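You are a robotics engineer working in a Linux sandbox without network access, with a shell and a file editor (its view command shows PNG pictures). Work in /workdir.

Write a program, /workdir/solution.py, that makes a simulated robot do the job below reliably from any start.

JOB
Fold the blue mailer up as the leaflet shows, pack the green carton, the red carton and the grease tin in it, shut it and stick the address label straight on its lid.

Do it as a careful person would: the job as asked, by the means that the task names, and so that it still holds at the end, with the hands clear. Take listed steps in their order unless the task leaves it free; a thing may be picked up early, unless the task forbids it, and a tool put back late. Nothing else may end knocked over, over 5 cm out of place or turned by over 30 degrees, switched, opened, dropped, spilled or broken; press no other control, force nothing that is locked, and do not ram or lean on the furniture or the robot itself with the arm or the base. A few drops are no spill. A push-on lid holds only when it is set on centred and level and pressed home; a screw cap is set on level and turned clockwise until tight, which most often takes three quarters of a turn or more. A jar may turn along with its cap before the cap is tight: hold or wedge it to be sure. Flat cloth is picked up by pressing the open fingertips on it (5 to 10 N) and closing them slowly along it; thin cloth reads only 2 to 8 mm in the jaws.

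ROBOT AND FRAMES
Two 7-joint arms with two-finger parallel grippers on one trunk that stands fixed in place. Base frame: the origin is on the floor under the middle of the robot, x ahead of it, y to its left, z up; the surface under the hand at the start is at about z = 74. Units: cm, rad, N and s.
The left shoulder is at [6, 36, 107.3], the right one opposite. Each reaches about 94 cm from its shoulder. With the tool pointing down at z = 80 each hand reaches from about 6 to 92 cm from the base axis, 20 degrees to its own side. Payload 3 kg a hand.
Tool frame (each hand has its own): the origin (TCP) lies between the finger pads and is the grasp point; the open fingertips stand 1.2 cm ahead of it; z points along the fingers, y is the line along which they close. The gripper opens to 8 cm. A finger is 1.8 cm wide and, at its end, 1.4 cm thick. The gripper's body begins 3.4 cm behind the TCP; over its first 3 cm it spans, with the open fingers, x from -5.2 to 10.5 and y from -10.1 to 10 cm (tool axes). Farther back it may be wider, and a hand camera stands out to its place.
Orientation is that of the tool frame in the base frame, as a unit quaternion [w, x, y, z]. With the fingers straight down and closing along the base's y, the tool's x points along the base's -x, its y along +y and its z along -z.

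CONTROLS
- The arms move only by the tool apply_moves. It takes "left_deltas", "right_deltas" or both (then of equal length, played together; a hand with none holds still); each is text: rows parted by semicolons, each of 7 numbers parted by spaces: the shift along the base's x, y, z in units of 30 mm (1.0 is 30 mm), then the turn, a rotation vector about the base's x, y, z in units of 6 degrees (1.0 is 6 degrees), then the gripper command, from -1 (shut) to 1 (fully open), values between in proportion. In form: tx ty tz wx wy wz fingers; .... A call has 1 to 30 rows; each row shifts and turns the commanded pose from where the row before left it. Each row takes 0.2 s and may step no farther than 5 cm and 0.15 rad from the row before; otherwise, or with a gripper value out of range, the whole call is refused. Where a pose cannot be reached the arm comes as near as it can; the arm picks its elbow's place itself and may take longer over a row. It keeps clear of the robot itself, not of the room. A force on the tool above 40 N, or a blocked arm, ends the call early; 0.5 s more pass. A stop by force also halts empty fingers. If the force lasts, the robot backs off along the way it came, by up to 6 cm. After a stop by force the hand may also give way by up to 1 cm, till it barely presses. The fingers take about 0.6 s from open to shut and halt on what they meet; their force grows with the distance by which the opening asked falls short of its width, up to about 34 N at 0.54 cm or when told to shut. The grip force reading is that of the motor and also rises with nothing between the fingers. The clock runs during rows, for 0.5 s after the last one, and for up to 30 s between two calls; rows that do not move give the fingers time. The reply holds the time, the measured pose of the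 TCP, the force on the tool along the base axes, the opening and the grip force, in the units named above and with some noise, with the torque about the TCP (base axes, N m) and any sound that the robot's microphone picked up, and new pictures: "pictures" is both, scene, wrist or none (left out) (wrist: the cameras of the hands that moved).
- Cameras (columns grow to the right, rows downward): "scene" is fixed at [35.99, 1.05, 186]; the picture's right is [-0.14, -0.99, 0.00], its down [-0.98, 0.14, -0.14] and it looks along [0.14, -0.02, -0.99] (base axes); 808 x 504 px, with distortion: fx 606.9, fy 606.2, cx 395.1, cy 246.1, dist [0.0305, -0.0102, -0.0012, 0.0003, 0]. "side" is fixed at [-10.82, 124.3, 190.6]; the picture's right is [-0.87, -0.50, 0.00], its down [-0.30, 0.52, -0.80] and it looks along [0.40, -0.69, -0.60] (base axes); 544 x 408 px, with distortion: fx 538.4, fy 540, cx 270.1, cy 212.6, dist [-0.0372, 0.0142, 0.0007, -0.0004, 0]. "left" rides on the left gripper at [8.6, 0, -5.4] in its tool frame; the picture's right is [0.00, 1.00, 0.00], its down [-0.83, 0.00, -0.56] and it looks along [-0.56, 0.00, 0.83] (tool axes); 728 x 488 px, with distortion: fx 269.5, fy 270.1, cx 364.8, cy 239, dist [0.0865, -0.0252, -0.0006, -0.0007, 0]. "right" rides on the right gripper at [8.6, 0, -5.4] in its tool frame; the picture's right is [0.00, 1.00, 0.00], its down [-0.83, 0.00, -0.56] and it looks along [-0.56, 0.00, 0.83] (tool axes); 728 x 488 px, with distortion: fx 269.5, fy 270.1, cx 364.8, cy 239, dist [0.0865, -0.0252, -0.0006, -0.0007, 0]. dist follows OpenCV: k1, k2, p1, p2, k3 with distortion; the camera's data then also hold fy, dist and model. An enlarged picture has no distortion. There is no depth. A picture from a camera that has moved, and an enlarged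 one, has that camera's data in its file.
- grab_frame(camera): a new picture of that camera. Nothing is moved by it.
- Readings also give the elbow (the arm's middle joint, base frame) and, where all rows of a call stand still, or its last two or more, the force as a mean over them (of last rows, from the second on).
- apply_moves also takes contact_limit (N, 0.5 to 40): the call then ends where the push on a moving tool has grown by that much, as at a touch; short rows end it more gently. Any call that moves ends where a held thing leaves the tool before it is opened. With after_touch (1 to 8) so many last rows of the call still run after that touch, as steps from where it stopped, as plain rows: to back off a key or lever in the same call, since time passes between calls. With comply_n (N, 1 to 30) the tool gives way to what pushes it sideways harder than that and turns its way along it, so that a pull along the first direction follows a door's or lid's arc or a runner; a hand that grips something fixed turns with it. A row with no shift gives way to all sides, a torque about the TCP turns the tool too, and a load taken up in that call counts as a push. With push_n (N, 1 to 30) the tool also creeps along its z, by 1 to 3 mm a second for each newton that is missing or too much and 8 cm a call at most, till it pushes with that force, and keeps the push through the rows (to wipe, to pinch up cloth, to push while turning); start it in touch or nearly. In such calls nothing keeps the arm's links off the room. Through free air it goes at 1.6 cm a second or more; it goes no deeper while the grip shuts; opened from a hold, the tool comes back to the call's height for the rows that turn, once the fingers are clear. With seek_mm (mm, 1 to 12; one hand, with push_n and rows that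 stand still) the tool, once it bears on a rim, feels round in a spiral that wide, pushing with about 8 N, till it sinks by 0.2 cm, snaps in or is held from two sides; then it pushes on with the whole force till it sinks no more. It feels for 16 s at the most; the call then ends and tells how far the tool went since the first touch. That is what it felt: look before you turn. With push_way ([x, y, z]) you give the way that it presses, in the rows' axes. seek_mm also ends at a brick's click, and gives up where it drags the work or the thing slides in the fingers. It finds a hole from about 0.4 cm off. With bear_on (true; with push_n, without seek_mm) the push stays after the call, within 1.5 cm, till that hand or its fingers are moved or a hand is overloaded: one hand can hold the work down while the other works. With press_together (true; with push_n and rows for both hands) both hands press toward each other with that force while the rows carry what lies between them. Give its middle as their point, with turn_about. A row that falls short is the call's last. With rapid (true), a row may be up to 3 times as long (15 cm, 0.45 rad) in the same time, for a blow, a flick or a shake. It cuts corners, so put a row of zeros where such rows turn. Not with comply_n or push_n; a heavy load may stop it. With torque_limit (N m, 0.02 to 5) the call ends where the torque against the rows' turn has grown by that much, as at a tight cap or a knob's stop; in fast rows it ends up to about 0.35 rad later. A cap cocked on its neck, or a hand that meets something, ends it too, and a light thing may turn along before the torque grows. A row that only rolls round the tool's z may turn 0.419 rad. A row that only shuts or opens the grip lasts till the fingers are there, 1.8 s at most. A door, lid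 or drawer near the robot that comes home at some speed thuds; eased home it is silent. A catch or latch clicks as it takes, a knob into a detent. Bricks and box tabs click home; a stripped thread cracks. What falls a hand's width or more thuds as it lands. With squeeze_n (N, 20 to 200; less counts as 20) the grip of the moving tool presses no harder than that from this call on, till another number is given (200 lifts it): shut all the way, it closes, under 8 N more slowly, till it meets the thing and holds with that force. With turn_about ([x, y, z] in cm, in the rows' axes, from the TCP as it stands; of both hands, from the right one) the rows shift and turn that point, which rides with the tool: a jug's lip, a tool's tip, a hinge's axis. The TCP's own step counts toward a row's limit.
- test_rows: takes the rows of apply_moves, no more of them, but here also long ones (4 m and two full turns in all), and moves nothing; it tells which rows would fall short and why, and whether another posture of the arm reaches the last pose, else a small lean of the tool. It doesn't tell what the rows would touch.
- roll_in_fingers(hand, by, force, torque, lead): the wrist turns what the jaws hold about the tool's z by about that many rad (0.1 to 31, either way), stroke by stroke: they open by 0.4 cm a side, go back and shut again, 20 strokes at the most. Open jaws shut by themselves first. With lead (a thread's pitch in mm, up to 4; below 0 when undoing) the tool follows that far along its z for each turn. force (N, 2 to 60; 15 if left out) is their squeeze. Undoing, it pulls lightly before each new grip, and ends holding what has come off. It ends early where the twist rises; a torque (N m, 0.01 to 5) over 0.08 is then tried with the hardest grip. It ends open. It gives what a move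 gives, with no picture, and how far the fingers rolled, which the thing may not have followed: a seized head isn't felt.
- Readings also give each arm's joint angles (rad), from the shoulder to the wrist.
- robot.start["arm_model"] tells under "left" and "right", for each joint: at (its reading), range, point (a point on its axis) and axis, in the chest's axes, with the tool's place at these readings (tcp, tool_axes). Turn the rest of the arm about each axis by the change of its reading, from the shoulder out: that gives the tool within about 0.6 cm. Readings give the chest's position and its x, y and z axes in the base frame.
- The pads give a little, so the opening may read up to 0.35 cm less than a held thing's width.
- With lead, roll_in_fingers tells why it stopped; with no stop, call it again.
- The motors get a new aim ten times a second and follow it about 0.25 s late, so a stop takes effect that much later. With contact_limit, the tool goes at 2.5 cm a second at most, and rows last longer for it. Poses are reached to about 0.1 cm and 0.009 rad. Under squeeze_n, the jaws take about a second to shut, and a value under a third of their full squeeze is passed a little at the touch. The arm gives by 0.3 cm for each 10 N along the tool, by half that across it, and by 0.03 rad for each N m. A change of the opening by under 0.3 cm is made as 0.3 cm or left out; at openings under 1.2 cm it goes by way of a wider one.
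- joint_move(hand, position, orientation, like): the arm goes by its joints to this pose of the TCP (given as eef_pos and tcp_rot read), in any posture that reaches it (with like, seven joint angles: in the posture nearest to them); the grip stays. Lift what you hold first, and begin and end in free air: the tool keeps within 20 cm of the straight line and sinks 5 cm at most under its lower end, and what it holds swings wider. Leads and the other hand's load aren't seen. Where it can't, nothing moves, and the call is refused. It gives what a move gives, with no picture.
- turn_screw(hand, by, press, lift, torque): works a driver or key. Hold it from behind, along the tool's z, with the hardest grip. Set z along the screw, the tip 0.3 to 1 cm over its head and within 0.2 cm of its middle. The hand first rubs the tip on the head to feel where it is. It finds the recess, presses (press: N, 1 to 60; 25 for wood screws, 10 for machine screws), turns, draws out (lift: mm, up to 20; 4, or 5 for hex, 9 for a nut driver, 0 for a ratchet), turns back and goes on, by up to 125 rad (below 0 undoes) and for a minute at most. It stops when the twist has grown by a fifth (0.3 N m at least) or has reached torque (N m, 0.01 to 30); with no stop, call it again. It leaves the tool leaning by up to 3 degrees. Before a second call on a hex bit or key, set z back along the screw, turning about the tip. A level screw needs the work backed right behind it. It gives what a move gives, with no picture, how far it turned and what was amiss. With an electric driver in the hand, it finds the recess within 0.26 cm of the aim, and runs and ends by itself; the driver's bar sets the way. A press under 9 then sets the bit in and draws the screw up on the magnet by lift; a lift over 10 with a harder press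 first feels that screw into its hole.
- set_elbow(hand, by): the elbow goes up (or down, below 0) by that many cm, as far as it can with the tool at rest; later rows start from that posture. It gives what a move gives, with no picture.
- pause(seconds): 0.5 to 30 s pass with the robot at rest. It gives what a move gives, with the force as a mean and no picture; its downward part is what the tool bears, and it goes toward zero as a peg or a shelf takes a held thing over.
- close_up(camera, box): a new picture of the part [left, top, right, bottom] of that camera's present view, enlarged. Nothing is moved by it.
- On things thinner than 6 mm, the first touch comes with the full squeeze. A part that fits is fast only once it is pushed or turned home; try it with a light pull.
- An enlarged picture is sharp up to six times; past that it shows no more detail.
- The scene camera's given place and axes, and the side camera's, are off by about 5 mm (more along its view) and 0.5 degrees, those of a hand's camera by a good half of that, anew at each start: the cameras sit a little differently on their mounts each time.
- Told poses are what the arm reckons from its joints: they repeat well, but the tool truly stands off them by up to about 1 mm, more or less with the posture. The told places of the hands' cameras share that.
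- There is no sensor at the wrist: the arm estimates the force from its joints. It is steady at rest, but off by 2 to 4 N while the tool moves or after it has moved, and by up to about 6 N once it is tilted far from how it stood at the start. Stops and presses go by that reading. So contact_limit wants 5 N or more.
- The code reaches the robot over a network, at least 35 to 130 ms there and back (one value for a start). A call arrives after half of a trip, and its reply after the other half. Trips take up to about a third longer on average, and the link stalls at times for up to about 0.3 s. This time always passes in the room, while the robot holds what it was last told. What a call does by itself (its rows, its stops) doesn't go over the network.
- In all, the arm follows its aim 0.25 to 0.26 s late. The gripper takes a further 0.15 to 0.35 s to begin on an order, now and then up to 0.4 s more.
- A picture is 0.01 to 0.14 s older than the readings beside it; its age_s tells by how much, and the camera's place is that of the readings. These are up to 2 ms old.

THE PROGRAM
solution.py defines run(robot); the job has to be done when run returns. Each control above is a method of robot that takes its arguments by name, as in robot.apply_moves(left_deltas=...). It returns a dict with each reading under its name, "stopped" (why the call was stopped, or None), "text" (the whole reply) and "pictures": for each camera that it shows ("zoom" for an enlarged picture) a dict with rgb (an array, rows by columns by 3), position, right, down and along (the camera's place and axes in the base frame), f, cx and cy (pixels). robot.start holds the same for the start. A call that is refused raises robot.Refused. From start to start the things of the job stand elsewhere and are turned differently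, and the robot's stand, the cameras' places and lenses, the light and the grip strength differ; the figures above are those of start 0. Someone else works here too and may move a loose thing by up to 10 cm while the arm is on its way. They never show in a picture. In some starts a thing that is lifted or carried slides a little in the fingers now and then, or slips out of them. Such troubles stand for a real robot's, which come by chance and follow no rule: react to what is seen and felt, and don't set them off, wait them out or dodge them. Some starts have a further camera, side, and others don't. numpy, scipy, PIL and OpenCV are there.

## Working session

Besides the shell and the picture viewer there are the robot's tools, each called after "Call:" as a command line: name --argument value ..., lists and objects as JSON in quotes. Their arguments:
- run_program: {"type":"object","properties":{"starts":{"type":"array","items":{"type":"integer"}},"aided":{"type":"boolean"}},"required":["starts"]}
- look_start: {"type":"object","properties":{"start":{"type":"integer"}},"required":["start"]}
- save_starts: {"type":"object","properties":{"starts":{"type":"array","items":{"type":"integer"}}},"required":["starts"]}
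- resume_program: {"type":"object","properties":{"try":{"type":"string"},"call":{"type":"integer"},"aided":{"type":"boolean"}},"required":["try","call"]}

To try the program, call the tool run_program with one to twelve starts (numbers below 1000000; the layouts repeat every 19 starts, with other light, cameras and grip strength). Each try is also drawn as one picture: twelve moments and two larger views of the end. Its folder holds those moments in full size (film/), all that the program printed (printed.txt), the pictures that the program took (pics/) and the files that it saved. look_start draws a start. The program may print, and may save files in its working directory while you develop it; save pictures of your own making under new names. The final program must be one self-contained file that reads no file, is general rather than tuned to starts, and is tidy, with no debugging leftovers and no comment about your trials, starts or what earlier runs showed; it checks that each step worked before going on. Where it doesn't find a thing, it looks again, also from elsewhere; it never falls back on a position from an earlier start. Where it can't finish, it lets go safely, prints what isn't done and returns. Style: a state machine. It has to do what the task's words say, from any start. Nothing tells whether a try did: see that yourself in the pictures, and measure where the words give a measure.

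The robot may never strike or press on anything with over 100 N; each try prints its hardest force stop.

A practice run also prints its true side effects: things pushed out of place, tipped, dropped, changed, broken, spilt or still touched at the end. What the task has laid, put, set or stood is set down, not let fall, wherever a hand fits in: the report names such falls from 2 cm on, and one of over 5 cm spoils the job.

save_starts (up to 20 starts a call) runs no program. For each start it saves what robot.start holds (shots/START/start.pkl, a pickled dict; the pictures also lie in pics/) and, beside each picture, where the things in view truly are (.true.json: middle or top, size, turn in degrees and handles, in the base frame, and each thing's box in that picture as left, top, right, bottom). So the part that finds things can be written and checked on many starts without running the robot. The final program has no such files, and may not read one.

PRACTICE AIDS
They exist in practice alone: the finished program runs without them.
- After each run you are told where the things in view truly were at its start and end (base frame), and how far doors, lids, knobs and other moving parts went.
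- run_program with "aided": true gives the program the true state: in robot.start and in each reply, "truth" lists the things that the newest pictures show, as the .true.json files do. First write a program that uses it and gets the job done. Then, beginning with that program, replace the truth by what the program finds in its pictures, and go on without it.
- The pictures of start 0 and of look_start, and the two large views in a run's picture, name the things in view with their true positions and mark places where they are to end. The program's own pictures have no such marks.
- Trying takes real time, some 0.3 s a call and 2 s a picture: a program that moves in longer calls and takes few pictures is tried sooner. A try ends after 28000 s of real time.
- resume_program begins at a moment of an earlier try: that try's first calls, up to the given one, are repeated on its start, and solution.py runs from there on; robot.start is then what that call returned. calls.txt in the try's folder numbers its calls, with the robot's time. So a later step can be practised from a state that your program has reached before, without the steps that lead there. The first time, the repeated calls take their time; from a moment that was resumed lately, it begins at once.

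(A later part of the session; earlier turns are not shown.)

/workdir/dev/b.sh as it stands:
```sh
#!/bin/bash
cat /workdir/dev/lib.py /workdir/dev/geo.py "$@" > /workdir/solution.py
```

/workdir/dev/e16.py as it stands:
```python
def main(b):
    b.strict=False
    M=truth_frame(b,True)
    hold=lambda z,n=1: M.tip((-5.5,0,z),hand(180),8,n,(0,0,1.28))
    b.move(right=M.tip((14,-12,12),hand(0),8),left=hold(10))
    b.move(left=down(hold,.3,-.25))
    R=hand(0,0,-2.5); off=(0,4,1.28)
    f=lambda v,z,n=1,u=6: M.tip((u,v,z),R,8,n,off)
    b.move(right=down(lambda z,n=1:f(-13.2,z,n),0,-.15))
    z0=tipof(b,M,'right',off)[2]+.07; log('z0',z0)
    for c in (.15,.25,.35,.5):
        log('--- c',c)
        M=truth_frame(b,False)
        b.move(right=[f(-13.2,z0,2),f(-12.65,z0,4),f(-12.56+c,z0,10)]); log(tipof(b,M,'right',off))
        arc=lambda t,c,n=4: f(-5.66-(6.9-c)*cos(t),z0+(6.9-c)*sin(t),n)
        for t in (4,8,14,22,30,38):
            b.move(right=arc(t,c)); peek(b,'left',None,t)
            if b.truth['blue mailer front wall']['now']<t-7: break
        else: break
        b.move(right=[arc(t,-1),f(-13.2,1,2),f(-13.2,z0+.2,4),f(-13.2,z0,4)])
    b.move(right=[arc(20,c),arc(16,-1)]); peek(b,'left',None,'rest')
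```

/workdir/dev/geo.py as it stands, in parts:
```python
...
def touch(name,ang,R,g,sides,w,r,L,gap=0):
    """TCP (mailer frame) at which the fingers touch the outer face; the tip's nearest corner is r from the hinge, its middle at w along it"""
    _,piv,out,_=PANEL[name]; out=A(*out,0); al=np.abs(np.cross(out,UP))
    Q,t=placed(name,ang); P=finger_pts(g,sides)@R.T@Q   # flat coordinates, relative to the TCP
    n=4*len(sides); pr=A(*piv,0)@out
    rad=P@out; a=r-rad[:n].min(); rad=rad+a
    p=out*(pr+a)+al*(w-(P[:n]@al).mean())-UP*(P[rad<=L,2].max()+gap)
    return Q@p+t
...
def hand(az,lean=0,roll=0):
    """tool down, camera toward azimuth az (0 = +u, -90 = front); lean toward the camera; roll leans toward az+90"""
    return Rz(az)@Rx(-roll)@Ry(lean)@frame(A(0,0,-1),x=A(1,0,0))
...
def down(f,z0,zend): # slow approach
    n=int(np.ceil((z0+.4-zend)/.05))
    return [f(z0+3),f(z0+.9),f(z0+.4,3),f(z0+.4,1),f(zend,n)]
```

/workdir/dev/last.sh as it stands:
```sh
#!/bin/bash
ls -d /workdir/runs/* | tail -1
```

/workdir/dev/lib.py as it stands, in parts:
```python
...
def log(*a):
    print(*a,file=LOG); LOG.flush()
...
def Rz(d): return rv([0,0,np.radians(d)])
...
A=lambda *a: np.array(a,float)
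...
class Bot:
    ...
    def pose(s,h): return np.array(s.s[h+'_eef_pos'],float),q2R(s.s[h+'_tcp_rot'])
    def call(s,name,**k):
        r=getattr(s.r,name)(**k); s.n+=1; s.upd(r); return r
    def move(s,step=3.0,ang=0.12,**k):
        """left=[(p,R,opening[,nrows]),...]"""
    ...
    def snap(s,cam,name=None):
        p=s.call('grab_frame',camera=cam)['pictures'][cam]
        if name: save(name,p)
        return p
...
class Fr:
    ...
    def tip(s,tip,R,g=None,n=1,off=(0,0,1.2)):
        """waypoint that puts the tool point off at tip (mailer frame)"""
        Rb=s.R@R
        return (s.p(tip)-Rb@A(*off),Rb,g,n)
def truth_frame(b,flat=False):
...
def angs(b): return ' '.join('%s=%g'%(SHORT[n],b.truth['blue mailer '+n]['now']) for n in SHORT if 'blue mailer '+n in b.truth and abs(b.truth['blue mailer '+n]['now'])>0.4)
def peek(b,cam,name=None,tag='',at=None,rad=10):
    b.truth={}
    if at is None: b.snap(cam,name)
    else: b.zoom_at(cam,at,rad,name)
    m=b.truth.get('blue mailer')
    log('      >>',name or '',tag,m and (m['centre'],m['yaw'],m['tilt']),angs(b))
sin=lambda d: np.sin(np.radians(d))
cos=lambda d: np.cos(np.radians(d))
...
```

Call:
run_program --starts '[8]' --aided true

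```text
start 8: the program ran to its end; ended at 25 s after 29 calls; force stops 0; side effects: order box is still touched; picture: runs/036_start8/film.png
truly, at the start (base frame, cm): blue mailer middle [56.4, 8.1, 74.1], turned -94.0 degrees; green carton middle [58.7, 38.4, 75.6], turned -177.0 degrees; blue mailer inside top [56.8, 8.0, 74.3], turned -94.0 degrees; red carton middle [58.3, 46.2, 75.6], turned -177.0 degrees; grease tin middle [57.9, 53.8, 75.6], turned -177.0 degrees; address label middle [64.0, -29.9, 81.5], turned -85.0 degrees; blue mailer right wall top middle [55.2, -9.0, 74.1], turned to 0.0 degrees (shut 90.0, open 0.0); blue mailer left inner wall middle [58.0, 28.8, 74.1], turned to 0.0 degrees (shut 90.0, open 0.0); blue mailer right outer wall middle [55.5, -5.2, 74.1], turned to -0.0 degrees (shut 90.0, open 0.0); blue mailer right front ear middle [46.6, -3.2, 74.1], turned to -0.0 degrees (shut 90.0, open 0.0); blue mailer right inner wall middle [54.9, -12.7, 74.1], turned to 0.0 degrees (shut 90.0, open 0.0); blue mailer left front ear middle [48.4, 20.7, 74.1], turned to -0.0 degrees (shut 90.0, open 0.0); blue mailer left wall top middle [57.7, 25.1, 74.1], turned to 0.0 degrees (shut 90.0, open 0.0); blue mailer left outer wall middle [57.4, 21.3, 74.1], turned to -0.0 degrees (shut 90.0, open 0.0); order board middle [58.3, 46.4, 74.4], turned -177.0 degrees; blue mailer right back ear middle [64.5, -4.6, 74.1], turned to 0.0 degrees (shut 90.0, open 0.0)
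truly, at the end (base frame, cm): blue mailer middle [56.5, 8.1, 74.1], turned -94.0 degrees; green carton middle [58.7, 38.4, 75.6], turned -177.0 degrees; blue mailer inside top [56.9, 8.0, 74.3], turned -94.0 degrees; red carton middle [58.3, 46.2, 75.6], turned -177.0 degrees; grease tin middle [57.9, 53.8, 75.6], turned -177.0 degrees; address label middle [64.0, -29.9, 81.5], turned -85.0 degrees; blue mailer right front ear middle [46.7, -3.3, 74.2], turned to 0.0 degrees (shut 90.0, open 0.0); blue mailer left outer wall middle [57.5, 21.3, 74.1], turned to 0.0 degrees (shut 90.0, open 0.0); blue mailer front wall middle [47.4, 8.7, 74.1], turned to 0.0 degrees (shut 90.0, open 0.0); blue mailer back wall middle [65.6, 7.4, 74.1], turned to 0.0 degrees (shut 90.0, open 0.0); blue mailer left back ear middle [66.3, 19.4, 74.1], turned to 0.0 degrees (shut 90.0, open 0.0); blue mailer left front ear middle [48.4, 20.7, 74.2], turned to 0.0 degrees (shut 90.0, open 0.0); blue mailer left wall top middle [57.7, 25.1, 74.2], turned to -0.0 degrees (shut 90.0, open 0.0); blue mailer right outer wall middle [55.5, -5.2, 74.1], turned to 0.0 degrees (shut 90.0, open 0.0); blue mailer right wall top middle [55.2, -9.0, 74.2], turned to -0.0 degrees (shut 90.0, open 0.0); blue mailer left inner wall middle [58.0, 28.8, 74.2], turned to -0.0 degrees (shut 90.0, open 0.0)
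truly, parts that move: blue mailer right wall top turns from 90 (shut) to 0 (open) degrees: 0 at the start, 0 to 0 on the way, -0 at the end; blue mailer left inner wall turns from 90 (shut) to 0 (open) degrees: 0 at the start, 0 to 0 on the way, -0 at the end; blue mailer right outer wall turns from 90 (shut) to 0 (open) degrees: -0 at the start, -0 to -0 on the way, 0 at the end; blue mailer right front ear turns from 90 (shut) to 0 (open) degrees: -0 at the start, -0 to -0 on the way, 0 at the end; blue mailer right inner wall turns from 90 (shut) to 0 (open) degrees: 0 at the start, 0 to 0 on the way, 0 at the end; blue mailer left front ear turns from 90 (shut) to 0 (open) degrees: -0 at the start, -0 to -0 on the way, 0 at the end; blue mailer left wall top turns from 90 (shut) to 0 (open) degrees: 0 at the start, 0 to 0 on the way, -0 at the end; blue mailer left outer wall turns from 90 (shut) to 0 (open) degrees: -0 at the start, -0 to -0 on the way, 0 at the end
```

```bash
cd /workdir; cut -c1-220 $(dev/last.sh)/log.txt
```

```text
#1 t=3.4 | l err [0.   0.04 0.01] 0.003 F [1.8, -0.4, 0.0] o 8.00 g 0.2 | r err [-0.03  0.    0.04] 0.005 F [-1.0, -1.1, 0.3] o 8.00 g 0.1 
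#2 t=9.4 | l err [-0.01 -0.03  0.49] 0.003 F [-3.4, 2.0, 11.7] o 8.00 g 0.2 
#3 t=11.0 | r err [-0.51 -1.15  4.46] 0.006 F [-1.8, 0.7, 1.1] o 8.00 g 0.2   hand out of reach, approached as far as the arm can: row 5 (row 5: the arm would meet the other arm; short by 1.8 cm and 0.0 rad)
z0 4.398024071413197
--- c 0.15
#4 t=11.7 | r err [-1.3  -1.14 -0.07] 0.006 F [-1.8, 0.5, 1.2] o 8.00 g 0.0   hand out of reach, approached as far as the arm can: row 1 (row 1: the arm would meet the other arm; short by 0.6 cm and 0.0 rad)
[  7.21 -13.63   4.34]
#5 t=12.5 | r err [-1.31 -1.14 -0.54] 0.005 F [-1.6, 0.6, 1.2] o 8.00 g 0.0   hand out of reach, approached as far as the arm can: row 1 (row 1: the arm would meet the other arm; short by 0.5 cm and 0.0 rad)
      >>  4 ([56.5, 8.1, 74.1], -94.0, 0) 
#7 t=13.3 | r err [-1.36 -1.13 -1.01] 0.005 F [-1.7, 0.6, 1.2] o 8.00 g 0.0   hand out of reach, approached as far as the arm can: row 1 (row 1: the arm would meet the other arm; short by 0.5 cm and 0.0 rad)
      >>  8 ([56.5, 8.1, 74.1], -94.0, 0) 
#9 t=14.2 | r err [-0.51 -1.2  -0.07] 0.005 F [-1.5, 0.6, 1.3] o 8.00 g 0.0   hand out of reach, approached as far as the arm can: row 1 (row 1: the arm would meet the other arm; short by 0.4 cm and 0.0 rad)
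--- c 0.25
#10 t=15.0 | r err [-1.4  -1.13 -0.07] 0.005 F [-1.6, 0.3, 1.1] o 8.00 g 0.1   hand out of reach, approached as far as the arm can: row 1 (row 1: the arm would meet the other arm; short by 0.7 cm and 0.0 rad)
[  7.21 -13.63   4.34]
#11 t=15.8 | r err [-1.41 -1.13 -0.54] 0.005 F [-1.8, 0.5, 1.2] o 8.00 g 0.0   hand out of reach, approached as far as the arm can: row 1 (row 1: the arm would meet the other arm; short by 0.5 cm and 0.0 rad)
      >>  4 ([56.5, 8.1, 74.1], -94.0, 0) 
#13 t=16.6 | r err [-1.46 -1.12 -1.  ] 0.005 F [-1.7, 0.5, 1.1] o 8.00 g 0.1   hand out of reach, approached as far as the arm can: row 1 (row 1: the arm would meet the other arm; short by 0.5 cm and 0.0 rad)
      >>  8 ([56.5, 8.1, 74.1], -94.0, 0) 
#15 t=17.4 | r err [-0.51 -1.2  -0.07] 0.005 F [-1.7, 0.7, 1.2] o 8.00 g 0.1   hand out of reach, approached as far as the arm can: row 1 (row 1: the arm would meet the other arm; short by 0.4 cm and 0.0 rad)
--- c 0.35
#16 t=18.2 | r err [-1.52 -1.09 -0.07] 0.006 F [-1.7, 0.6, 1.2] o 8.00 g 0.0   hand out of reach, approached as far as the arm can: row 1 (row 1: the arm would meet the other arm; short by 0.6 cm and 0.0 rad)
[  7.18 -13.66   4.34]
#17 t=19.1 | r err [-1.54 -1.09 -0.53] 0.006 F [-1.7, 0.6, 1.1] o 8.00 g 0.0   hand out of reach, approached as far as the arm can: row 1 (row 1: the arm would meet the other arm; short by 0.5 cm and 0.0 rad)
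      >>  4 ([56.5, 8.1, 74.1], -94.0, 0) 
#19 t=19.9 | r err [-1.59 -1.08 -0.98] 0.006 F [-1.5, 0.5, 1.2] o 8.00 g 0.0   hand out of reach, approached as far as the arm can: row 1 (row 1: the arm would meet the other arm; short by 0.5 cm and 0.0 rad)
      >>  8 ([56.5, 8.1, 74.1], -94.0, 0) 
#21 t=20.8 | r err [-0.54 -1.16 -0.07] 0.006 F [-1.5, 0.4, 0.9] o 8.00 g 0.0   hand out of reach, approached as far as the arm can: row 1 (row 1: the arm would meet the other arm; short by 0.4 cm and 0.0 rad)
--- c 0.5
#22 t=21.6 | r err [-1.67 -1.08 -0.07] 0.006 F [-1.7, 0.6, 1.1] o 8.00 g 0.1   hand out of reach, approached as far as the arm can: row 1 (row 1: the arm would meet the other arm; short by 0.6 cm and 0.0 rad)
[  7.18 -13.66   4.34]
#23 t=22.4 | r err [-1.69 -1.08 -0.52] 0.006 F [-1.7, 0.5, 1.1] o 8.00 g 0.1   hand out of reach, approached as far as the arm can: row 1 (row 1: the arm would meet the other arm; short by 0.5 cm and 0.0 rad)
      >>  4 ([56.5, 8.1, 74.1], -94.0, 0) 
#25 t=23.2 | r err [-1.74 -1.07 -0.96] 0.006 F [-1.7, 0.4, 1.0] o 8.00 g 0.1   hand out of reach, approached as far as the arm can: row 1 (row 1: the arm would meet the other arm; short by 0.6 cm and 0.0 rad)
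      >>  8 ([56.5, 8.1, 74.1], -94.0, 0) 
#27 t=24.0 | r err [-0.54 -1.16 -0.07] 0.006 F [-1.7, 0.5, 1.1] o 8.00 g 0.1   hand out of reach, approached as far as the arm can: row 1 (row 1: the arm would meet the other arm; short by 0.4 cm and 0.0 rad)
#28 t=24.8 | r err [-0.48 -1.17 -2.25] 0.006 F [-1.6, 0.4, 1.1] o 8.00 g 0.0   hand out of reach, approached as far as the arm can: row 1 (row 1: the arm would meet the other arm; short by 0.8 cm and 0.0 rad)
      >>  rest ([56.5, 8.1, 74.1], -94.0, 0) 
```

```bash
cd /workdir; python3 - <<'EOF'
s=open('dev/e16.py').read()
s=s.replace("    b.strict=False\n","").replace("M.tip((-5.5,0,z),hand(180),8,n,(0,0,1.28))","M.tip((-3-.25*min(0,z-.2),0,z),hand(180,25),8,n,(.85,0,1.28))").replace("down(hold,.3,-.25)","down(hold,.15,-.4)")
open('dev/e16.py','w').write(s)
EOF
dev/b.sh dev/st.py dev/e16.py
```

```text
(no output)
```

Call:
run_program --starts '[8]' --aided true

```text
start 8: the program ran to its end; ended at 11 s after 4 calls; force stops 0; side effects: order box is still touched; picture: runs/037_start8/film.png
truly, at the start (base frame, cm): blue mailer middle [56.4, 8.1, 74.1], turned -94.0 degrees; green carton middle [58.7, 38.4, 75.6], turned -177.0 degrees; blue mailer inside top [56.8, 8.0, 74.3], turned -94.0 degrees; red carton middle [58.3, 46.2, 75.6], turned -177.0 degrees; grease tin middle [57.9, 53.8, 75.6], turned -177.0 degrees; address label middle [64.0, -29.9, 81.5], turned -85.0 degrees; blue mailer right wall top middle [55.2, -9.0, 74.1], turned to 0.0 degrees (shut 90.0, open 0.0); blue mailer left inner wall middle [58.0, 28.8, 74.1], turned to 0.0 degrees (shut 90.0, open 0.0); blue mailer right outer wall middle [55.5, -5.2, 74.1], turned to -0.0 degrees (shut 90.0, open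 0.0); blue mailer right front ear middle [46.6, -3.2, 74.1], turned to -0.0 degrees (shut 90.0, open 0.0); blue mailer right inner wall middle [54.9, -12.7, 74.1], turned to 0.0 degrees (shut 90.0, open 0.0); blue mailer left front ear middle [48.4, 20.7, 74.1], turned to -0.0 degrees (shut 90.0, open 0.0); blue mailer left wall top middle [57.7, 25.1, 74.1], turned to 0.0 degrees (shut 90.0, open 0.0); blue mailer left outer wall middle [57.4, 21.3, 74.1], turned to -0.0 degrees (shut 90.0, open 0.0); order board middle [58.3, 46.4, 74.4], turned -177.0 degrees; blue mailer right back ear middle [64.5, -4.6, 74.1], turned to 0.0 degrees (shut 90.0, open 0.0)
truly, at the end (base frame, cm): blue mailer middle [56.5, 8.0, 74.1], turned -94.0 degrees; green carton middle [58.7, 38.4, 75.6], turned -177.0 degrees; blue mailer inside top [56.9, 8.0, 74.3], turned -94.0 degrees; red carton middle [58.3, 46.2, 75.6], turned -177.0 degrees; grease tin middle [57.9, 53.8, 75.6], turned -177.0 degrees; address label middle [64.0, -29.9, 81.5], turned -85.0 degrees; blue mailer right front ear middle [46.7, -3.3, 74.2], turned to 0.0 degrees (shut 90.0, open 0.0); blue mailer front wall middle [47.4, 8.7, 74.1], turned to 0.0 degrees (shut 90.0, open 0.0); blue mailer back wall middle [65.6, 7.4, 74.1], turned to 0.0 degrees (shut 90.0, open 0.0); blue mailer left outer wall middle [57.5, 21.3, 74.1], turned to 0.0 degrees (shut 90.0, open 0.0); blue mailer right outer wall middle [55.5, -5.2, 74.1], turned to 0.0 degrees (shut 90.0, open 0.0); blue mailer left front ear middle [48.4, 20.7, 74.2], turned to 0.0 degrees (shut 90.0, open 0.0); blue mailer left back ear middle [66.3, 19.4, 74.1], turned to 0.0 degrees (shut 90.0, open 0.0); blue mailer left wall top middle [57.7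, 25.1, 74.2], turned to -0.0 degrees (shut 90.0, open 0.0); blue mailer right wall top middle [55.2, -9.0, 74.2], turned to -0.0 degrees (shut 90.0, open 0.0); blue mailer right back ear middle [64.6, -4.6, 74.2], turned to 0.0 degrees (shut 90.0, open 0.0)
truly, parts that move: blue mailer right wall top turns from 90 (shut) to 0 (open) degrees: 0 at the start, 0 to 0 on the way, -0 at the end; blue mailer left inner wall turns from 90 (shut) to 0 (open) degrees: 0 at the start, 0 to 0 on the way, -0 at the end; blue mailer right outer wall turns from 90 (shut) to 0 (open) degrees: -0 at the start, -0 to -0 on the way, 0 at the end; blue mailer right front ear turns from 90 (shut) to 0 (open) degrees: -0 at the start, -0 to -0 on the way, 0 at the end; blue mailer right inner wall turns from 90 (shut) to 0 (open) degrees: 0 at the start, 0 to 0 on the way, 0 at the end; blue mailer left front ear turns from 90 (shut) to 0 (open) degrees: -0 at the start, -0 to -0 on the way, 0 at the end; blue mailer left wall top turns from 90 (shut) to 0 (open) degrees: 0 at the start, 0 to 0 on the way, -0 at the end; blue mailer left outer wall turns from 90 (shut) to 0 (open) degrees: -0 at the start, -0 to -0 on the way, 0 at the end
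```

```bash
cd /workdir; cut -c1-180 $(dev/last.sh)/log.txt
```

```text
#1 t=3.6 | l err [-0.01  0.03  0.02] 0.003 F [0.6, -1.0, 0.1] o 8.00 g 0.2 | r err [-0.04  0.01  0.04] 0.003 F [-0.8, -0.9, -0.1] o 8.00 g 0.1 
#2 t=9.6 | l err [0.02 0.12 0.65] 0.002 F [-3.4, 2.0, 16.0] o 8.00 g 0.2 
#3 t=11.2 | r err [-0.45 -0.95  4.26] 0.010 F [-0.8, 0.6, 0.1] o 8.00 g 0.0   hand out of reach, approached as far as the arm can: row 5 (row 5: the arm would meet the other arm; s
HALT
      >> halt  ([56.5, 8.0, 74.1], -94.0, 0) 
```

```bash
cd /workdir; cat > dev/e17.py <<'EOF'
import re
def rows_to(b,h,wps):
    p0,R0=b.cmd[h]; rows=[]
    for w in wps:
        p,R=w[0],w[1]; a=Rot.from_matrix(R@R0.T).as_rotvec()
        rows.append(' '.join('%.4f'%x for x in list((p-p0)/3)+list(np.degrees(a)/6)+[w[2]/4-1])); p0,R0=p,R
    return ';'.join(rows)
def main(b):
    M=Fr(52,0,-90)
    first=True
    for nl,RL in (('L0',hand(180)),('L25',hand(180,25)),('B0',hand(90)),('B22',hand(90,22)),('F0',hand(-90))):
        b.move(right=M.tip((30,0,15),hand(0),8),left=M.tip((0,0,15),hand(180),8))
        b.move(left=M.tip((0,0,15),RL,8))
        for nr,RR,dz in (('R0',hand(0),0),('R25',hand(0,25),0),('F0',hand(-90),0),('F0+6',hand(-90),6),('Fr20+6',hand(-90,0,20),6)):
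            out=[]
            for v in (-20,-15,-10,-5,0,5,10,15,20):
                r=b.call('test_rows',right_deltas=rows_to(b,'right',[M.tip((32,v,15+dz),RR,8)]+[M.tip((u,v,15+dz),RR,8) for u in range(28,-1,-1)]))
                if first: log(r['text']); first=False
                m=re.search(r'row (\d+)[^\n]*?other arm',r['text'])
                out.append('%3s'%(30-int(m.group(1)) if m else ('-' if 'short by' not in r['text'] else '?')))
            log(nl,nr.ljust(7),*out)
    log(r['text'])
EOF
dev/b.sh dev/st.py dev/e17.py
```

```text
(no output)
```

Call:
run_program --starts '[8]'

```text
start 8: the program ran to its end; ended at 38 s after 235 calls; force stops 0; side effects: none; picture: runs/038_start8/film.png
truly, at the start (base frame, cm): blue mailer middle [56.4, 8.1, 74.1], turned -94.0 degrees; green carton middle [58.7, 38.4, 75.6], turned -177.0 degrees; blue mailer inside top [56.8, 8.0, 74.3], turned -94.0 degrees; red carton middle [58.3, 46.2, 75.6], turned -177.0 degrees; grease tin middle [57.9, 53.8, 75.6], turned -177.0 degrees; address label middle [64.0, -29.9, 81.5], turned -85.0 degrees; blue mailer right wall top middle [55.2, -9.0, 74.1], turned to 0.0 degrees (shut 90.0, open 0.0); blue mailer left inner wall middle [58.0, 28.8, 74.1], turned to 0.0 degrees (shut 90.0, open 0.0); blue mailer right outer wall middle [55.5, -5.2, 74.1], turned to -0.0 degrees (shut 90.0, open 0.0); blue mailer right front ear middle [46.6, -3.2, 74.1], turned to -0.0 degrees (shut 90.0, open 0.0); blue mailer right inner wall middle [54.9, -12.7, 74.1], turned to 0.0 degrees (shut 90.0, open 0.0); blue mailer left front ear middle [48.4, 20.7, 74.1], turned to -0.0 degrees (shut 90.0, open 0.0); blue mailer left wall top middle [57.7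, 25.1, 74.1], turned to 0.0 degrees (shut 90.0, open 0.0); blue mailer left outer wall middle [57.4, 21.3, 74.1], turned to -0.0 degrees (shut 90.0, open 0.0); order board middle [58.3, 46.4, 74.4], turned -177.0 degrees; blue mailer right back ear middle [64.5, -4.6, 74.1], turned to 0.0 degrees (shut 90.0, open 0.0)
truly, at the end (base frame, cm): blue mailer middle [56.4, 8.1, 74.1], turned -94.0 degrees; green carton middle [58.7, 38.4, 75.6], turned -177.0 degrees; blue mailer inside top [56.8, 8.0, 74.3], turned -94.0 degrees; red carton middle [58.3, 46.2, 75.6], turned -177.0 degrees; grease tin middle [57.9, 53.8, 75.6], turned -177.0 degrees; address label middle [64.0, -29.9, 81.5], turned -85.0 degrees; blue mailer right outer wall middle [55.5, -5.2, 74.1], turned to -0.0 degrees (shut 90.0, open 0.0); blue mailer right front ear middle [46.6, -3.2, 74.1], turned to -0.0 degrees (shut 90.0, open 0.0); blue mailer right wall top middle [55.2, -9.0, 74.1], turned to 0.0 degrees (shut 90.0, open 0.0); blue mailer front wall middle [47.4, 8.7, 74.1], turned to 0.0 degrees (shut 90.0, open 0.0); blue mailer right inner wall middle [54.9, -12.7, 74.1], turned to 0.0 degrees (shut 90.0, open 0.0); blue mailer right back ear middle [64.5, -4.6, 74.1], turned to 0.0 degrees (shut 90.0, open 0.0); label feeder middle [68.3, -29.5, 77.7], turned -85.0 degrees; blue mailer back wall middle [65.5, 7.4, 74.1], turned to -0.0 degrees (shut 90.0, open 0.0); blue mailer left front ear middle [48.4, 20.7, 74.1], turned to -0.0 degrees (shut 90.0, open 0.0); blue mailer left outer wall middle [57.4, 21.3, 74.1], turned to -0.0 degrees (shut 90.0, open 0.0)
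truly, parts that move: blue mailer right wall top turns from 90 (shut) to 0 (open) degrees: 0 at the start, 0 to 0 on the way, 0 at the end; blue mailer left inner wall turns from 90 (shut) to 0 (open) degrees: 0 at the start, 0 to 0 on the way, 0 at the end; blue mailer right outer wall turns from 90 (shut) to 0 (open) degrees: -0 at the start, -0 to -0 on the way, -0 at the end; blue mailer right front ear turns from 90 (shut) to 0 (open) degrees: -0 at the start, -0 to -0 on the way, -0 at the end; blue mailer right inner wall turns from 90 (shut) to 0 (open) degrees: 0 at the start, 0 to 0 on the way, 0 at the end; blue mailer left front ear turns from 90 (shut) to 0 (open) degrees: -0 at the start, -0 to -0 on the way, -0 at the end; blue mailer left wall top turns from 90 (shut) to 0 (open) degrees: 0 at the start, 0 to 0 on the way, 0 at the end; blue mailer left outer wall turns from 90 (shut) to 0 (open) degrees: -0 at the start, -0 to -0 on the way, -0 at the end
```

```bash
cd /workdir; grep -v '^#' $(dev/last.sh)/log.txt | cut -c1-600
```

```text
right hand would fall short: row 26, 27, 28, 29, 30 (row 26: the arm would meet the other arm; short by 0.8 cm and 0.0 rad; no clear posture reaches the last pose from here; it does with the tool turned by [0.0, -0.262, 0.0] rad about the base axes)
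L0 R0        4   8   8   7   9   7   6   6   3
L0 R25       -   -   -   0   1   0   -   -   -
L0 F0        4   8   8   7   9   7   7   8   4
L0 F0+6      4  12  13  12  14  12   7   8   3
L0 Fr20+6    -   9  10   9  11   9   2   2   -
L25 R0        -   4   5   5   2   1   -   -   -
L25 R25       -   -   -   -   -   -   -   -   -
L25 F0        -   4   5   5   3   3   -   -   -
L25 F0+6      -   6  10   4   7   5   -   -   -
L25 Fr20+6    -   4   6   3   3   2   -   -   -
B0 R0        3   7   8   7   9   7   6   6   3
B0 R25       -   -   -   0   1   0   -   -   -
B0 F0        3   7   8   7   9   7   7   7   4
B0 F0+6      3  11  12  12  14  12   7   8   3
B0 Fr20+6    -   8   9   9  11   9   2   2   -
B22 R0        -   -   6   9   9   8   8   6   8
B22 R25       -   -   -   -   0   2   1   -   0
B22 F0        -   -   6   9   9   9   8   7   9
B22 F0+6      -   -   6   9   9  14  14   7   8
B22 Fr20+6    -   -   0   9   8  11  11   2   2
F0 R0        5   9  10   7   9   7   6   7   3
F0 R25       -   1   0   0   1   0   -   -   -
F0 F0        5   9   9   7   9   7   8   8   4
F0 F0+6      5  13  14  12  14  12   7   8   3
F0 Fr20+6    0  10  11   9  11   9   2   2   -
every row is in reach
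```

```bash
cd /workdir; python3 - <<'EOF'
s=open('dev/e16.py').read()
s=s.replace("M.tip((-3-.25","M.tip((-5-.25").replace("n=1,u=6:","n=1,u=7:")
open('dev/e16.py','w').write(s)
EOF
dev/b.sh dev/st.py dev/e16.py
```

```text
(no output)
```

Call:
run_program --starts '[8]' --aided true

```text
start 8: the program ran to its end; ended at 28 s after 11 calls; force stops 1, the hardest at 40 N; side effects: order box is still touched; picture: runs/039_start8/film.png
truly, at the start (base frame, cm): blue mailer middle [56.4, 8.1, 74.1], turned -94.0 degrees; green carton middle [58.7, 38.4, 75.6], turned -177.0 degrees; blue mailer inside top [56.8, 8.0, 74.3], turned -94.0 degrees; red carton middle [58.3, 46.2, 75.6], turned -177.0 degrees; grease tin middle [57.9, 53.8, 75.6], turned -177.0 degrees; address label middle [64.0, -29.9, 81.5], turned -85.0 degrees; blue mailer right wall top middle [55.2, -9.0, 74.1], turned to 0.0 degrees (shut 90.0, open 0.0); blue mailer left inner wall middle [58.0, 28.8, 74.1], turned to 0.0 degrees (shut 90.0, open 0.0); blue mailer right outer wall middle [55.5, -5.2, 74.1], turned to -0.0 degrees (shut 90.0, open 0.0); blue mailer right front ear middle [46.6, -3.2, 74.1], turned to -0.0 degrees (shut 90.0, open 0.0); blue mailer right inner wall middle [54.9, -12.7, 74.1], turned to 0.0 degrees (shut 90.0, open 0.0); blue mailer left front ear middle [48.4, 20.7, 74.1], turned to -0.0 degrees (shut 90.0, open 0.0); blue mailer left wall top middle [57.7, 25.1, 74.1], turned to 0.0 degrees (shut 90.0, open 0.0); blue mailer left outer wall middle [57.4, 21.3, 74.1], turned to -0.0 degrees (shut 90.0, open 0.0); order board middle [58.3, 46.4, 74.4], turned -177.0 degrees; blue mailer right back ear middle [64.5, -4.6,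 74.1], turned to 0.0 degrees (shut 90.0, open 0.0)
truly, at the end (base frame, cm): blue mailer middle [56.7, 8.0, 74.1], turned -94.0 degrees; green carton middle [58.7, 38.4, 75.6], turned -177.0 degrees; blue mailer inside top [57.1, 8.0, 74.3], turned -94.0 degrees; red carton middle [58.3, 46.2, 75.6], turned -177.0 degrees; grease tin middle [57.9, 53.8, 75.6], turned -177.0 degrees; address label middle [64.0, -29.9, 81.5], turned -85.0 degrees; blue mailer right front ear middle [47.0, -3.4, 74.2], turned to 0.0 degrees (shut 90.0, open 0.0); blue mailer front wall middle [47.6, 8.6, 74.2], turned to 0.0 degrees (shut 90.0, open 0.0); blue mailer left outer wall middle [57.5, 21.3, 74.2], turned to 0.0 degrees (shut 90.0, open 0.0); blue mailer back wall middle [65.8, 7.5, 74.1], turned to -0.0 degrees (shut 90.0, open 0.0); blue mailer right outer wall middle [55.8, -5.2, 74.1], turned to -0.0 degrees (shut 90.0, open 0.0); blue mailer left front ear middle [48.5, 20.6, 74.2], turned to 0.0 degrees (shut 90.0, open 0.0); blue mailer left back ear middle [66.4, 19.4, 74.2], turned to 0.0 degrees (shut 90.0, open 0.0); blue mailer left wall top middle [57.8, 25.1, 74.2], turned to -0.0 degrees (shut 90.0, open 0.0); blue mailer right wall top middle [55.6, -9.0, 74.1], turned to 0.0 degrees (shut 90.0, open 0.0); blue mailer left inner wall middle [58.0, 28.8, 74.2], turned to -0.0 degrees (shut 90.0, open 0.0)
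truly, parts that move: blue mailer right wall top turns from 90 (shut) to 0 (open) degrees: 0 at the start, 0 to 0 on the way, 0 at the end; blue mailer left inner wall turns from 90 (shut) to 0 (open) degrees: 0 at the start, 0 to 0 on the way, -0 at the end; blue mailer right outer wall turns from 90 (shut) to 0 (open) degrees: -0 at the start, -0 to -0 on the way, -0 at the end; blue mailer right front ear turns from 90 (shut) to 0 (open) degrees: -0 at the start, -0 to -0 on the way, 0 at the end; blue mailer right inner wall turns from 90 (shut) to 0 (open) degrees: 0 at the start, 0 to 0 on the way, 0 at the end; blue mailer left front ear turns from 90 (shut) to 0 (open) degrees: -0 at the start, -0 to -0 on the way, 0 at the end; blue mailer left wall top turns from 90 (shut) to 0 (open) degrees: 0 at the start, 0 to 0 on the way, -0 at the end; blue mailer left outer wall turns from 90 (shut) to 0 (open) degrees: -0 at the start, -0 to -0 on the way, 0 at the end
```

```bash
cd /workdir; cut -c1-180 $(dev/last.sh)/log.txt
```

```text
#1 t=3.6 | l err [ 0.   -0.01 -0.06] 0.002 F [0.7, -1.1, -0.2] o 8.00 g 0.2 | r err [-0.07  0.06  0.05] 0.003 F [-0.7, -0.5, -0.1] o 8.00 g 0.1 
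#2 t=9.6 | l err [0.   0.07 0.65] 0.002 F [-5.4, 1.7, 14.0] o 8.00 g 0.0 
#3 t=14.2 | r err [-0.03  0.06  0.12] 0.005 F [-2.8, -0.7, 1.3] o 8.00 g 0.0 
z0 0.0469584340928077
--- c 0.15
#4 t=17.9 | r err [-0.08  0.06  0.08] 0.003 F [-1.5, -0.3, 0.2] o 8.00 g 0.0 
[  6.95 -12.5    0.14]
#5 t=19.3 | r err [-0.07  0.    0.04] 0.003 F [-0.6, -0.3, 0.1] o 8.00 g 0.1 
      >>  4 ([56.5, 8.1, 74.1], -94.0, 0) 
#7 t=20.7 | r err [-0.03  0.03  0.02] 0.003 F [-0.1, -0.1, 0.0] o 8.00 g 0.0 
      >>  8 ([56.5, 8.1, 74.1], -94.0, 0) 
#9 t=24.2 | r err [-0.    0.04  0.06] 0.003 F [-1.0, -0.6, 0.4] o 8.00 g 0.0 
--- c 0.25
#10 t=28.1 | r err [-0.03  0.04  0.06] 0.003 F [-1.3, 0.3, 0.0] o 8.00 g 0.1 stopped in row 16 (left hand): the force on the tool passed its limit at 40 N (the readings are
HALT
      >> halt  ([56.7, 8.0, 74.1], -94.0, 0) 
```

```bash
cd /workdir; grep -n "push_n\|bear_on" dev/e*.py | cut -c1-220; for r in runs/00[4-9]* runs/01* runs/02[0-6]*; do if grep -q "push_n" $r/solution.py; then echo "== $r"; cut -c1-170 $r/log.txt | head -24; fi; done
```

```text
dev/e6.py:14:        b.move(left=[fl(.1,6,3),fl(.1,12,3-need),fl(.1,2,3-need)],push_n=10)
== runs/019_start8
#1 t=3.4 | l err [0.09 0.01 0.06] 0.006 F [2.3, -0.4, 0.0] o 8.00 g 0.2 | r err [-0.05 -0.03  0.07] 0.002 F [-0.3, -1.5, 0.2] o 0.00 g 30.8 
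#2 t=6.8 | l err [0.01 0.03 0.01] 0.004 F [2.0, -1.1, -0.5] o 8.00 g 0.2 
#3 t=11.0 | l err [ 0.02 -0.05  0.14] 0.003 F [0.2, 1.0, 4.6] o 8.00 g 0.1 
#4 t=15.5 | l err [ 0.27 -0.06  0.16] 0.006 F [4.0, -1.0, 10.7] o 8.00 g 0.1 
      >>   ([52.9, 8.1, 74.1], -94.0, 0) 
#6 t=16.8 | l err [-0.29  0.02 -0.62] 0.008 F [1.1, -0.7, -1.5] o 8.00 g 0.0 
HALT
      >> halt  ([52.9, 8.1, 74.2], -94.0, 0) 
```

```bash
cd /workdir; cat dev/e6.py | head -20; for r in runs/017* runs/018* runs/020* ; do echo "== $r"; tail -22 $r/solution.py | grep -n "move" | head -8 | cut -c1-200; cut -c1-170 $r/log.txt | head -12; done
```

```text
def main(b):
    M=truth_frame(b,True)
    RH=H('B',(0,22))
    hold=lambda z,n=1,v=2: M.tip((-3.0,v,z),RH,8,n,(0.85,0,1.28))
    pad=lambda v,z,n=1,lean=0,l2=0: M.tip((4,v,z),H('F',(l2,lean)),0,n,(-0.85,0,1.28))
    b.move(right=M.tip((14,-20,20),H('F'),0),left=M.tip((-14,6,20),H('L'),8))
    M0=M
    fl=lambda z,n=1,v=2: M.tip((0,v,z),H('B'),8,n,(0,0,1.28))
    b.move(left=M.tip((-6,8,15),H('B'),8))
    for i in range(3):
        need=8.5+M0.inv(M.o)[1]
        if need<.7: break
        b.move(left=[fl(1.0,1,3),fl(.5,3,3),fl(.5,1,3),fl(.1,8,3)])
        b.move(left=[fl(.1,6,3),fl(.1,12,3-need),fl(.1,2,3-need)],push_n=10)
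        b.cmd['left']=b.pose('left')
        peek(b,'left')
        b.move(left=fl(2,1,3-need))
        M=truth_frame(b)
    b.move(left=[hold(2),hold(1),hold(.55,4),hold(.55,2),hold(-.2,14)])
    def face(t,lean=-40,n=1,r=5.5): # the finger's edge on the outer face
== runs/017_start8
1:    b.move(left=M.tip((-6,8,15),H('B'),8))
2:    b.move(left=hold(1.0,1,4))
3:    b.move(left=[hold(.55,4,4),hold(.55,2,4),hold(0.1,10,4)])
4:    b.move(left=[hold(0.1,20,-5)])
7:    b.move(left=[hold(1,3,tipof(b,M,'left',(0.85,0,1.28))[1]),hold(1),hold(.55,4),hold(.55,2),hold(0,12)])
10:    b.move(right=[pad(-16,4,1,-40,10),pad(-13.5,-2.0,1,-40,10)])
12:        b.move(right=[face(t,n=3,r=6.0)]*2)
14:    b.move(right=[face(t) for t in (45,35,25,15,5,0)])
#1 t=3.5 | l err [ 0.04 -0.03  0.03] 0.006 F [1.4, -1.1, -0.8] o 8.00 g 0.2 | r err [-0.03 -0.05  0.06] 0.003 F [-0.3, -1.7, 0.0] o 0.00 g 30.8 
#2 t=6.8 | l err [ 0.01  0.04 -0.01] 0.004 F [2.1, -0.9, -0.9] o 8.00 g 0.2 
#3 t=8.4 | l err [-0.01 -0.01  0.08] 0.004 F [1.4, -1.2, 0.1] o 8.00 g 0.0 
#4 t=12.2 | l err [0.07 0.08 0.17] 0.002 F [-0.2, -1.9, 1.6] o 8.00 g 0.2 
#5 t=16.8 | l err [ 0.02 -0.03  0.18] 0.001 F [0.9, -1.8, 3.0] o 8.00 g 0.0 
      >> s0  ([53.2, 8.1, 74.1], -93.0, 0) 
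#7 t=22.0 | l err [0.03 0.01 0.26] 0.003 F [-0.1, 0.1, 5.4] o 8.00 g 0.0 
#8 t=26.8 | r err [-0.04 -0.04  0.05] 0.003 F [-3.0, -1.1, 1.1] o 0.00 g 31.6 
#9 t=28.2 | r err [-1.56 -0.06 -0.64] 0.040 F [-3.7, -1.7, -0.1] o 0.00 g 0.9 stopped in row 5 (right hand): the force on the tool passed its limit at 40 N (the readings 
HALT
      >> halt  ([53.3, 8.1, 74.1], -93.0, 0) 
== runs/018_start8
3:        b.move(left=[fl(1.0,1,3),fl(.55,3,3),fl(.55,1,3),fl(.1,10,3),fl(.1,2,3),fl(.1,10,3-need),fl(.1,2,3-need)])
5:        b.move(left=fl(2,1,3-need))
7:    b.move(left=[hold(2),hold(1),hold(.55,4),hold(.55,2),hold(0,12)])
10:    b.move(right=[pad(-16,4,1,-40,10),pad(-13.5,-2.0,1,-40,10)])
12:        b.move(right=[face(t,n=3,r=6.0)]*2)
14:    b.move(right=[face(t) for t in (45,35,25,15,5,0)])
17:        b.move(right=[face(t) for t in range(10,top+1,10)])
19:        b.move(right=[face(t) for t in range(top,9,-10)])
#1 t=3.4 | l err [0.07 0.04 0.04] 0.004 F [2.1, -0.4, 0.0] o 8.00 g 0.2 | r err [-0.03 -0.04  0.12] 0.002 F [-0.2, -1.4, 0.5] o 0.00 g 30.8 
#2 t=6.8 | l err [0.04 0.05 0.03] 0.006 F [1.4, -1.4, -0.2] o 8.00 g 0.2 
#3 t=13.3 | l err [-0.01  0.01  0.14] 0.003 F [1.5, -0.9, 3.3] o 8.00 g 0.0 
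#4 t=14.7 | l err [ 0.02 -0.02  0.14] 0.003 F [3.6, 0.2, 2.2] o 8.00 g 0.1 
      >>   ([55.1, 8.1, 74.2], -94.0, 0) 
#6 t=15.9 | l err [-0.02 -0.01  0.05] 0.003 F [2.3, -1.4, -0.1] o 8.00 g 0.0 
#7 t=22.4 | l err [-0.03 -0.05  0.16] 0.003 F [1.7, -1.3, 0.1] o 8.00 g 0.2 
#8 t=23.2 | l err [ 0.01 -0.05  0.17] 0.003 F [1.9, -1.1, 0.0] o 8.00 g 0.0 
      >>   ([54.3, 8.1, 74.2], -94.0, 0) 
#10 t=24.0 | l err [ 0.02 -0.02  0.06] 0.003 F [1.0, -1.3, -0.6] o 8.00 g 0.0 
#11 t=30.6 | l err [ 0.08 -0.06  0.18] 0.006 F [1.4, -1.3, 0.2] o 8.00 g 0.0 
#12 t=31.4 | l err [ 0.09 -0.06  0.18] 0.006 F [1.4, -1.4, 0.3] o 8.00 g 0.0 
== runs/020_start8
6:    b.move(right=[M.tip((22,-10,12),H('R'),0),M.tip((14,-18,12),H('F'),0)],left=M.tip((-14,6,12),H('B'),8))
7:    b.move(left=[hold(2),hold(1),hold(.55,4),hold(.55,2),hold(-.2,14)])
10:    b.move(right=[pad(-16,4,1,-40,10),pad(-13.5,-2.0,1,-40,10)])
12:        b.move(right=[face(t,n=3,r=6.0)]*2)
14:    b.move(right=[face(t) for t in (45,35,25,15,5,0)])
17:        b.move(right=[face(t) for t in range(10,top+1,10)])
19:        b.move(right=[face(t) for t in range(top,9,-10)])
#1 t=6.6 | l err [-0.08 -0.    0.1 ] 0.004 F [2.3, 0.1, 0.7] o 0.00 g 29.9 | r err [ 0.01 -0.06  0.02] 0.002 F [-0.9, 0.5, 0.8] o 0.00 g 30.5 
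#2 t=7.4 | l err [-0.08 -0.    0.04] 0.004 F [1.3, 0.6, 0.4] o 0.00 g 30.7 | r err [ 0.01 -0.03 -0.05] 0.002 F [-0.8, 0.6, 0.6] o 0.00 g 30.1 
#3 t=11.9 | l err [-0.13 -0.01  0.05] 0.006 F [0.6, 0.1, -0.3] o 0.00 g 30.4 | r err [-0.09 -0.05  0.  ] 0.002 F [-1.0, -0.6, 0.7] o 0.00 g 30.3 
      >> pushed  ([52.2, 9.1, 74.2], -106.0, 0) 
#5 t=18.4 | l err [-0.08 -0.11  0.  ] 0.008 F [2.3, -0.2, -1.2] o 7.95 g 0.2 | r err [-0.03 -0.08 -0.07] 0.005 F [-1.0, 0.1, -0.5] o 0.00 g 30.4 
#6 t=24.2 | l err [-0.05 -0.09  0.45] 0.003 F [-2.5, 1.2, 10.9] o 7.95 g 0.0 
#7 t=27.1 | r err [-0.07 -0.08 -0.12] 0.004 F [-1.6, -1.3, 0.2] o 0.00 g 30.4 
#8 t=28.8 | r err [-0.42  0.03 -0.24] 0.014 F [-10.3, -0.7, -4.9] o 0.00 g 30.7 
      >>   ([52.2, 9.1, 74.1], -106.0, 0) 
#10 t=30.7 | r err [-0.16 -0.08 -0.15] 0.007 F [-5.9, -1.4, -1.9] o 0.00 g 30.6 
      >> z0  ([52.4, 9.1, 74.2], -106.0, 0) F=6.8
#12 t=32.5 | r err [-0.11 -0.09 -0.17] 0.006 F [-5.3, -1.1, -2.1] o 0.00 g 30.7 
```

```bash
cd /workdir; cat > dev/st.py <<'EOF'
EDGES={0:28.5,1:25.5,2:38,3:24,4:29.5,5:29,6:43.5,7:34,8:40,9:29,10:40,11:25.5,12:39.5,13:39.5,14:34.5,15:39,16:34,17:34.5,18:40}
CENTRES=[(46.0,2.7),(43.3,-1),(50.7,-6.4),(35.5,7.5),(41.6,-3.1),(46.9,9.5),(56.3,16.5),(51,11.7),(56.4,8.1),(46,3.1),(56.6,-2.1),(38,4.2),(55.1,-4.8),(52.3,-2),(51.8,-2.1),(58.1,-3),(47.3,5.5),(46.3,6.4),(51.8,-6.1)]
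class Fm:
    def __init__(s,x,y,yaw,side=1,z=74.0):
        s.o=A(x,y,z); s.yaw=yaw; s.s=side; s.R=Rz(yaw)@np.diag([side,1,1]); s.T=np.diag([1,side,1])
        s.work,s.aid=('right','left') if side>0 else ('left','right')
    def side(s,side): return Fm(s.o[0],s.o[1],s.yaw,side,s.o[2])
    def p(s,*a): return s.o+s.R@(A(*a) if len(a)==3 else np.array(a[0],float))
    def inv(s,p): return s.R.T@(np.array(p)-s.o)
    def wp(s,w): return (s.p(w[0]),s.R@w[1]@s.T)+tuple(w[2:])
def tip(p,R,g=None,n=1,off=(0,0,1.28)): return (np.array(p,float)-R@A(*off),R,g,n)
def go(b,M,work=None,aid=None,**k):
    for h,ws in ((M.work,work),(M.aid,aid)):
        if ws is not None: k[h]=[M.wp(w) for w in ([ws] if isinstance(ws,tuple) else ws)]
    return b.move(**k)
def where(b,M,h,off=(0,0,1.28)):
    p,R=b.pose(h); return M.inv(p+R@M.T@A(*off))
def park(b):
    b.move(left=(A(35,50,102),Rz(-90)@hand(180)),right=(A(35,-50,102),Rz(-90)@hand(0)),step=4.5,ang=.14)
def find(b,side=1,name=None,flat=False):
    b.truth={}; b.snap('scene',name); F=truth_frame(b,flat)
    log('   FIND',F.o,round(F.yaw,1),angs(b))
    return Fm(F.o[0],F.o[1],F.yaw,side)
def push_to_edge(b,M,edge):
    need=(M.p(6.5,-12.56,0)[0]-edge+3.2)/M.R[0,1]
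    log('need',need)
    if need<.7: return
    off=(0,1.45,1.28)
    f=lambda s,v,z,n=1: tip((18.5*s,v,z),hand(90+90*s),0,n,(0,-1.45*s,1.28))
    f=lambda s,v,z,n=1: tip((18.5*s,v+1.45,z),hand(90-90*s),0,n)
    go(b,M,f(1,6.5,10),f(-1,6.5,10))
    go(b,M,down(lambda z,n=1:f(1,6.5,z,n),0,-.15),down(lambda z,n=1:f(-1,6.5,z,n),0,-.15))
    z=[where(b,M,h)[2]+.07 for h in(M.work,M.aid)]; log(z)
    n=int(need/.4)+3
    go(b,M,*[[f(s,6.5,zz,2),f(s,5.35-need,zz,n),f(s,6-need,.3,2),f(s,6-need,10)] for s,zz in zip((1,-1),z)])
def press(b,M,u,v,az,lean,depth=.45,g=8,z=.3,**k):
    R=hand(az,lean); d=A(cos(az),sin(az),0); off=((.55 if lean<5 else .85)*np.sign(lean),0,1.28); z0=z-.15*(abs(lean)>5)
    f=lambda zz,n=1: tip(A(u,v,zz)+d*np.sign(lean)*.25*min(0,zz-z0),R,g,n,off)
    go(b,M,aid=[f(12)],**k)
    go(b,M,aid=down(f,z0,z0-.15-depth))
    return [f(z0+.5,3),f(12)]
def front_wall(b,M):
    up=press(b,M,-2.5,1.9,90,22,work=tip((9,-17,8),hand(-90,20),0))
    def f(t,ln,r,n=3,gap=0):
        R=hand(-90,ln); return (touch('F',{'F':t},R,0,(1,-1),6.5,r,6.9,gap),R,0,n)
    R=hand(-90,20)
    e=lambda t,d,n=3,back=0: tip(A(6.5,-5.66-6.9*cos(t)-back,6.9*sin(t)),R,0,n,(-.87,0,1.28-d))
    go(b,M,[e(0,-3,1,2),e(0,3,1,1),e(0,3,3,.4)]); peek(b,M.aid)
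    for t in (0,10,20,30,45,60):
        go(b,M,e(t,2.2)); peek(b,M.aid,None,t)
    for t,ln in ((75,22),(90,25),(110,30),(125,30),(135,30),(139,30)):
        go(b,M,f(t,ln,5.5,4)); peek(b,M.aid,None,t)
    b.call('pause',seconds=15)
    go(b,M,[f(t,30,5.5) for t in (120,100,85,70)]+[tip((8,-13,14),hand(-90,30))])
    peek(b,M.aid,None,'rest')
    go(b,M,tip((20,-10,22),hand(0)),up)
EOF
cat > dev/e14.py <<'EOF'
def main(b):
    c=b.truth['blue mailer']['centre']; lay=int(np.argmin([np.hypot(c[0]-x,c[1]-y) for x,y in CENTRES])); edge=EDGES[lay]
    park(b); M=find(b,flat=True); M=M.side(1 if M.yaw<-90 else -1)
    push_to_edge(b,M,edge)
    M=find(b,M.s,flat=True)
    front_wall(b,M)
    peek(b,'scene','end')
EOF
dev/b.sh dev/st.py dev/e14.py
```

```text
(no output)
```

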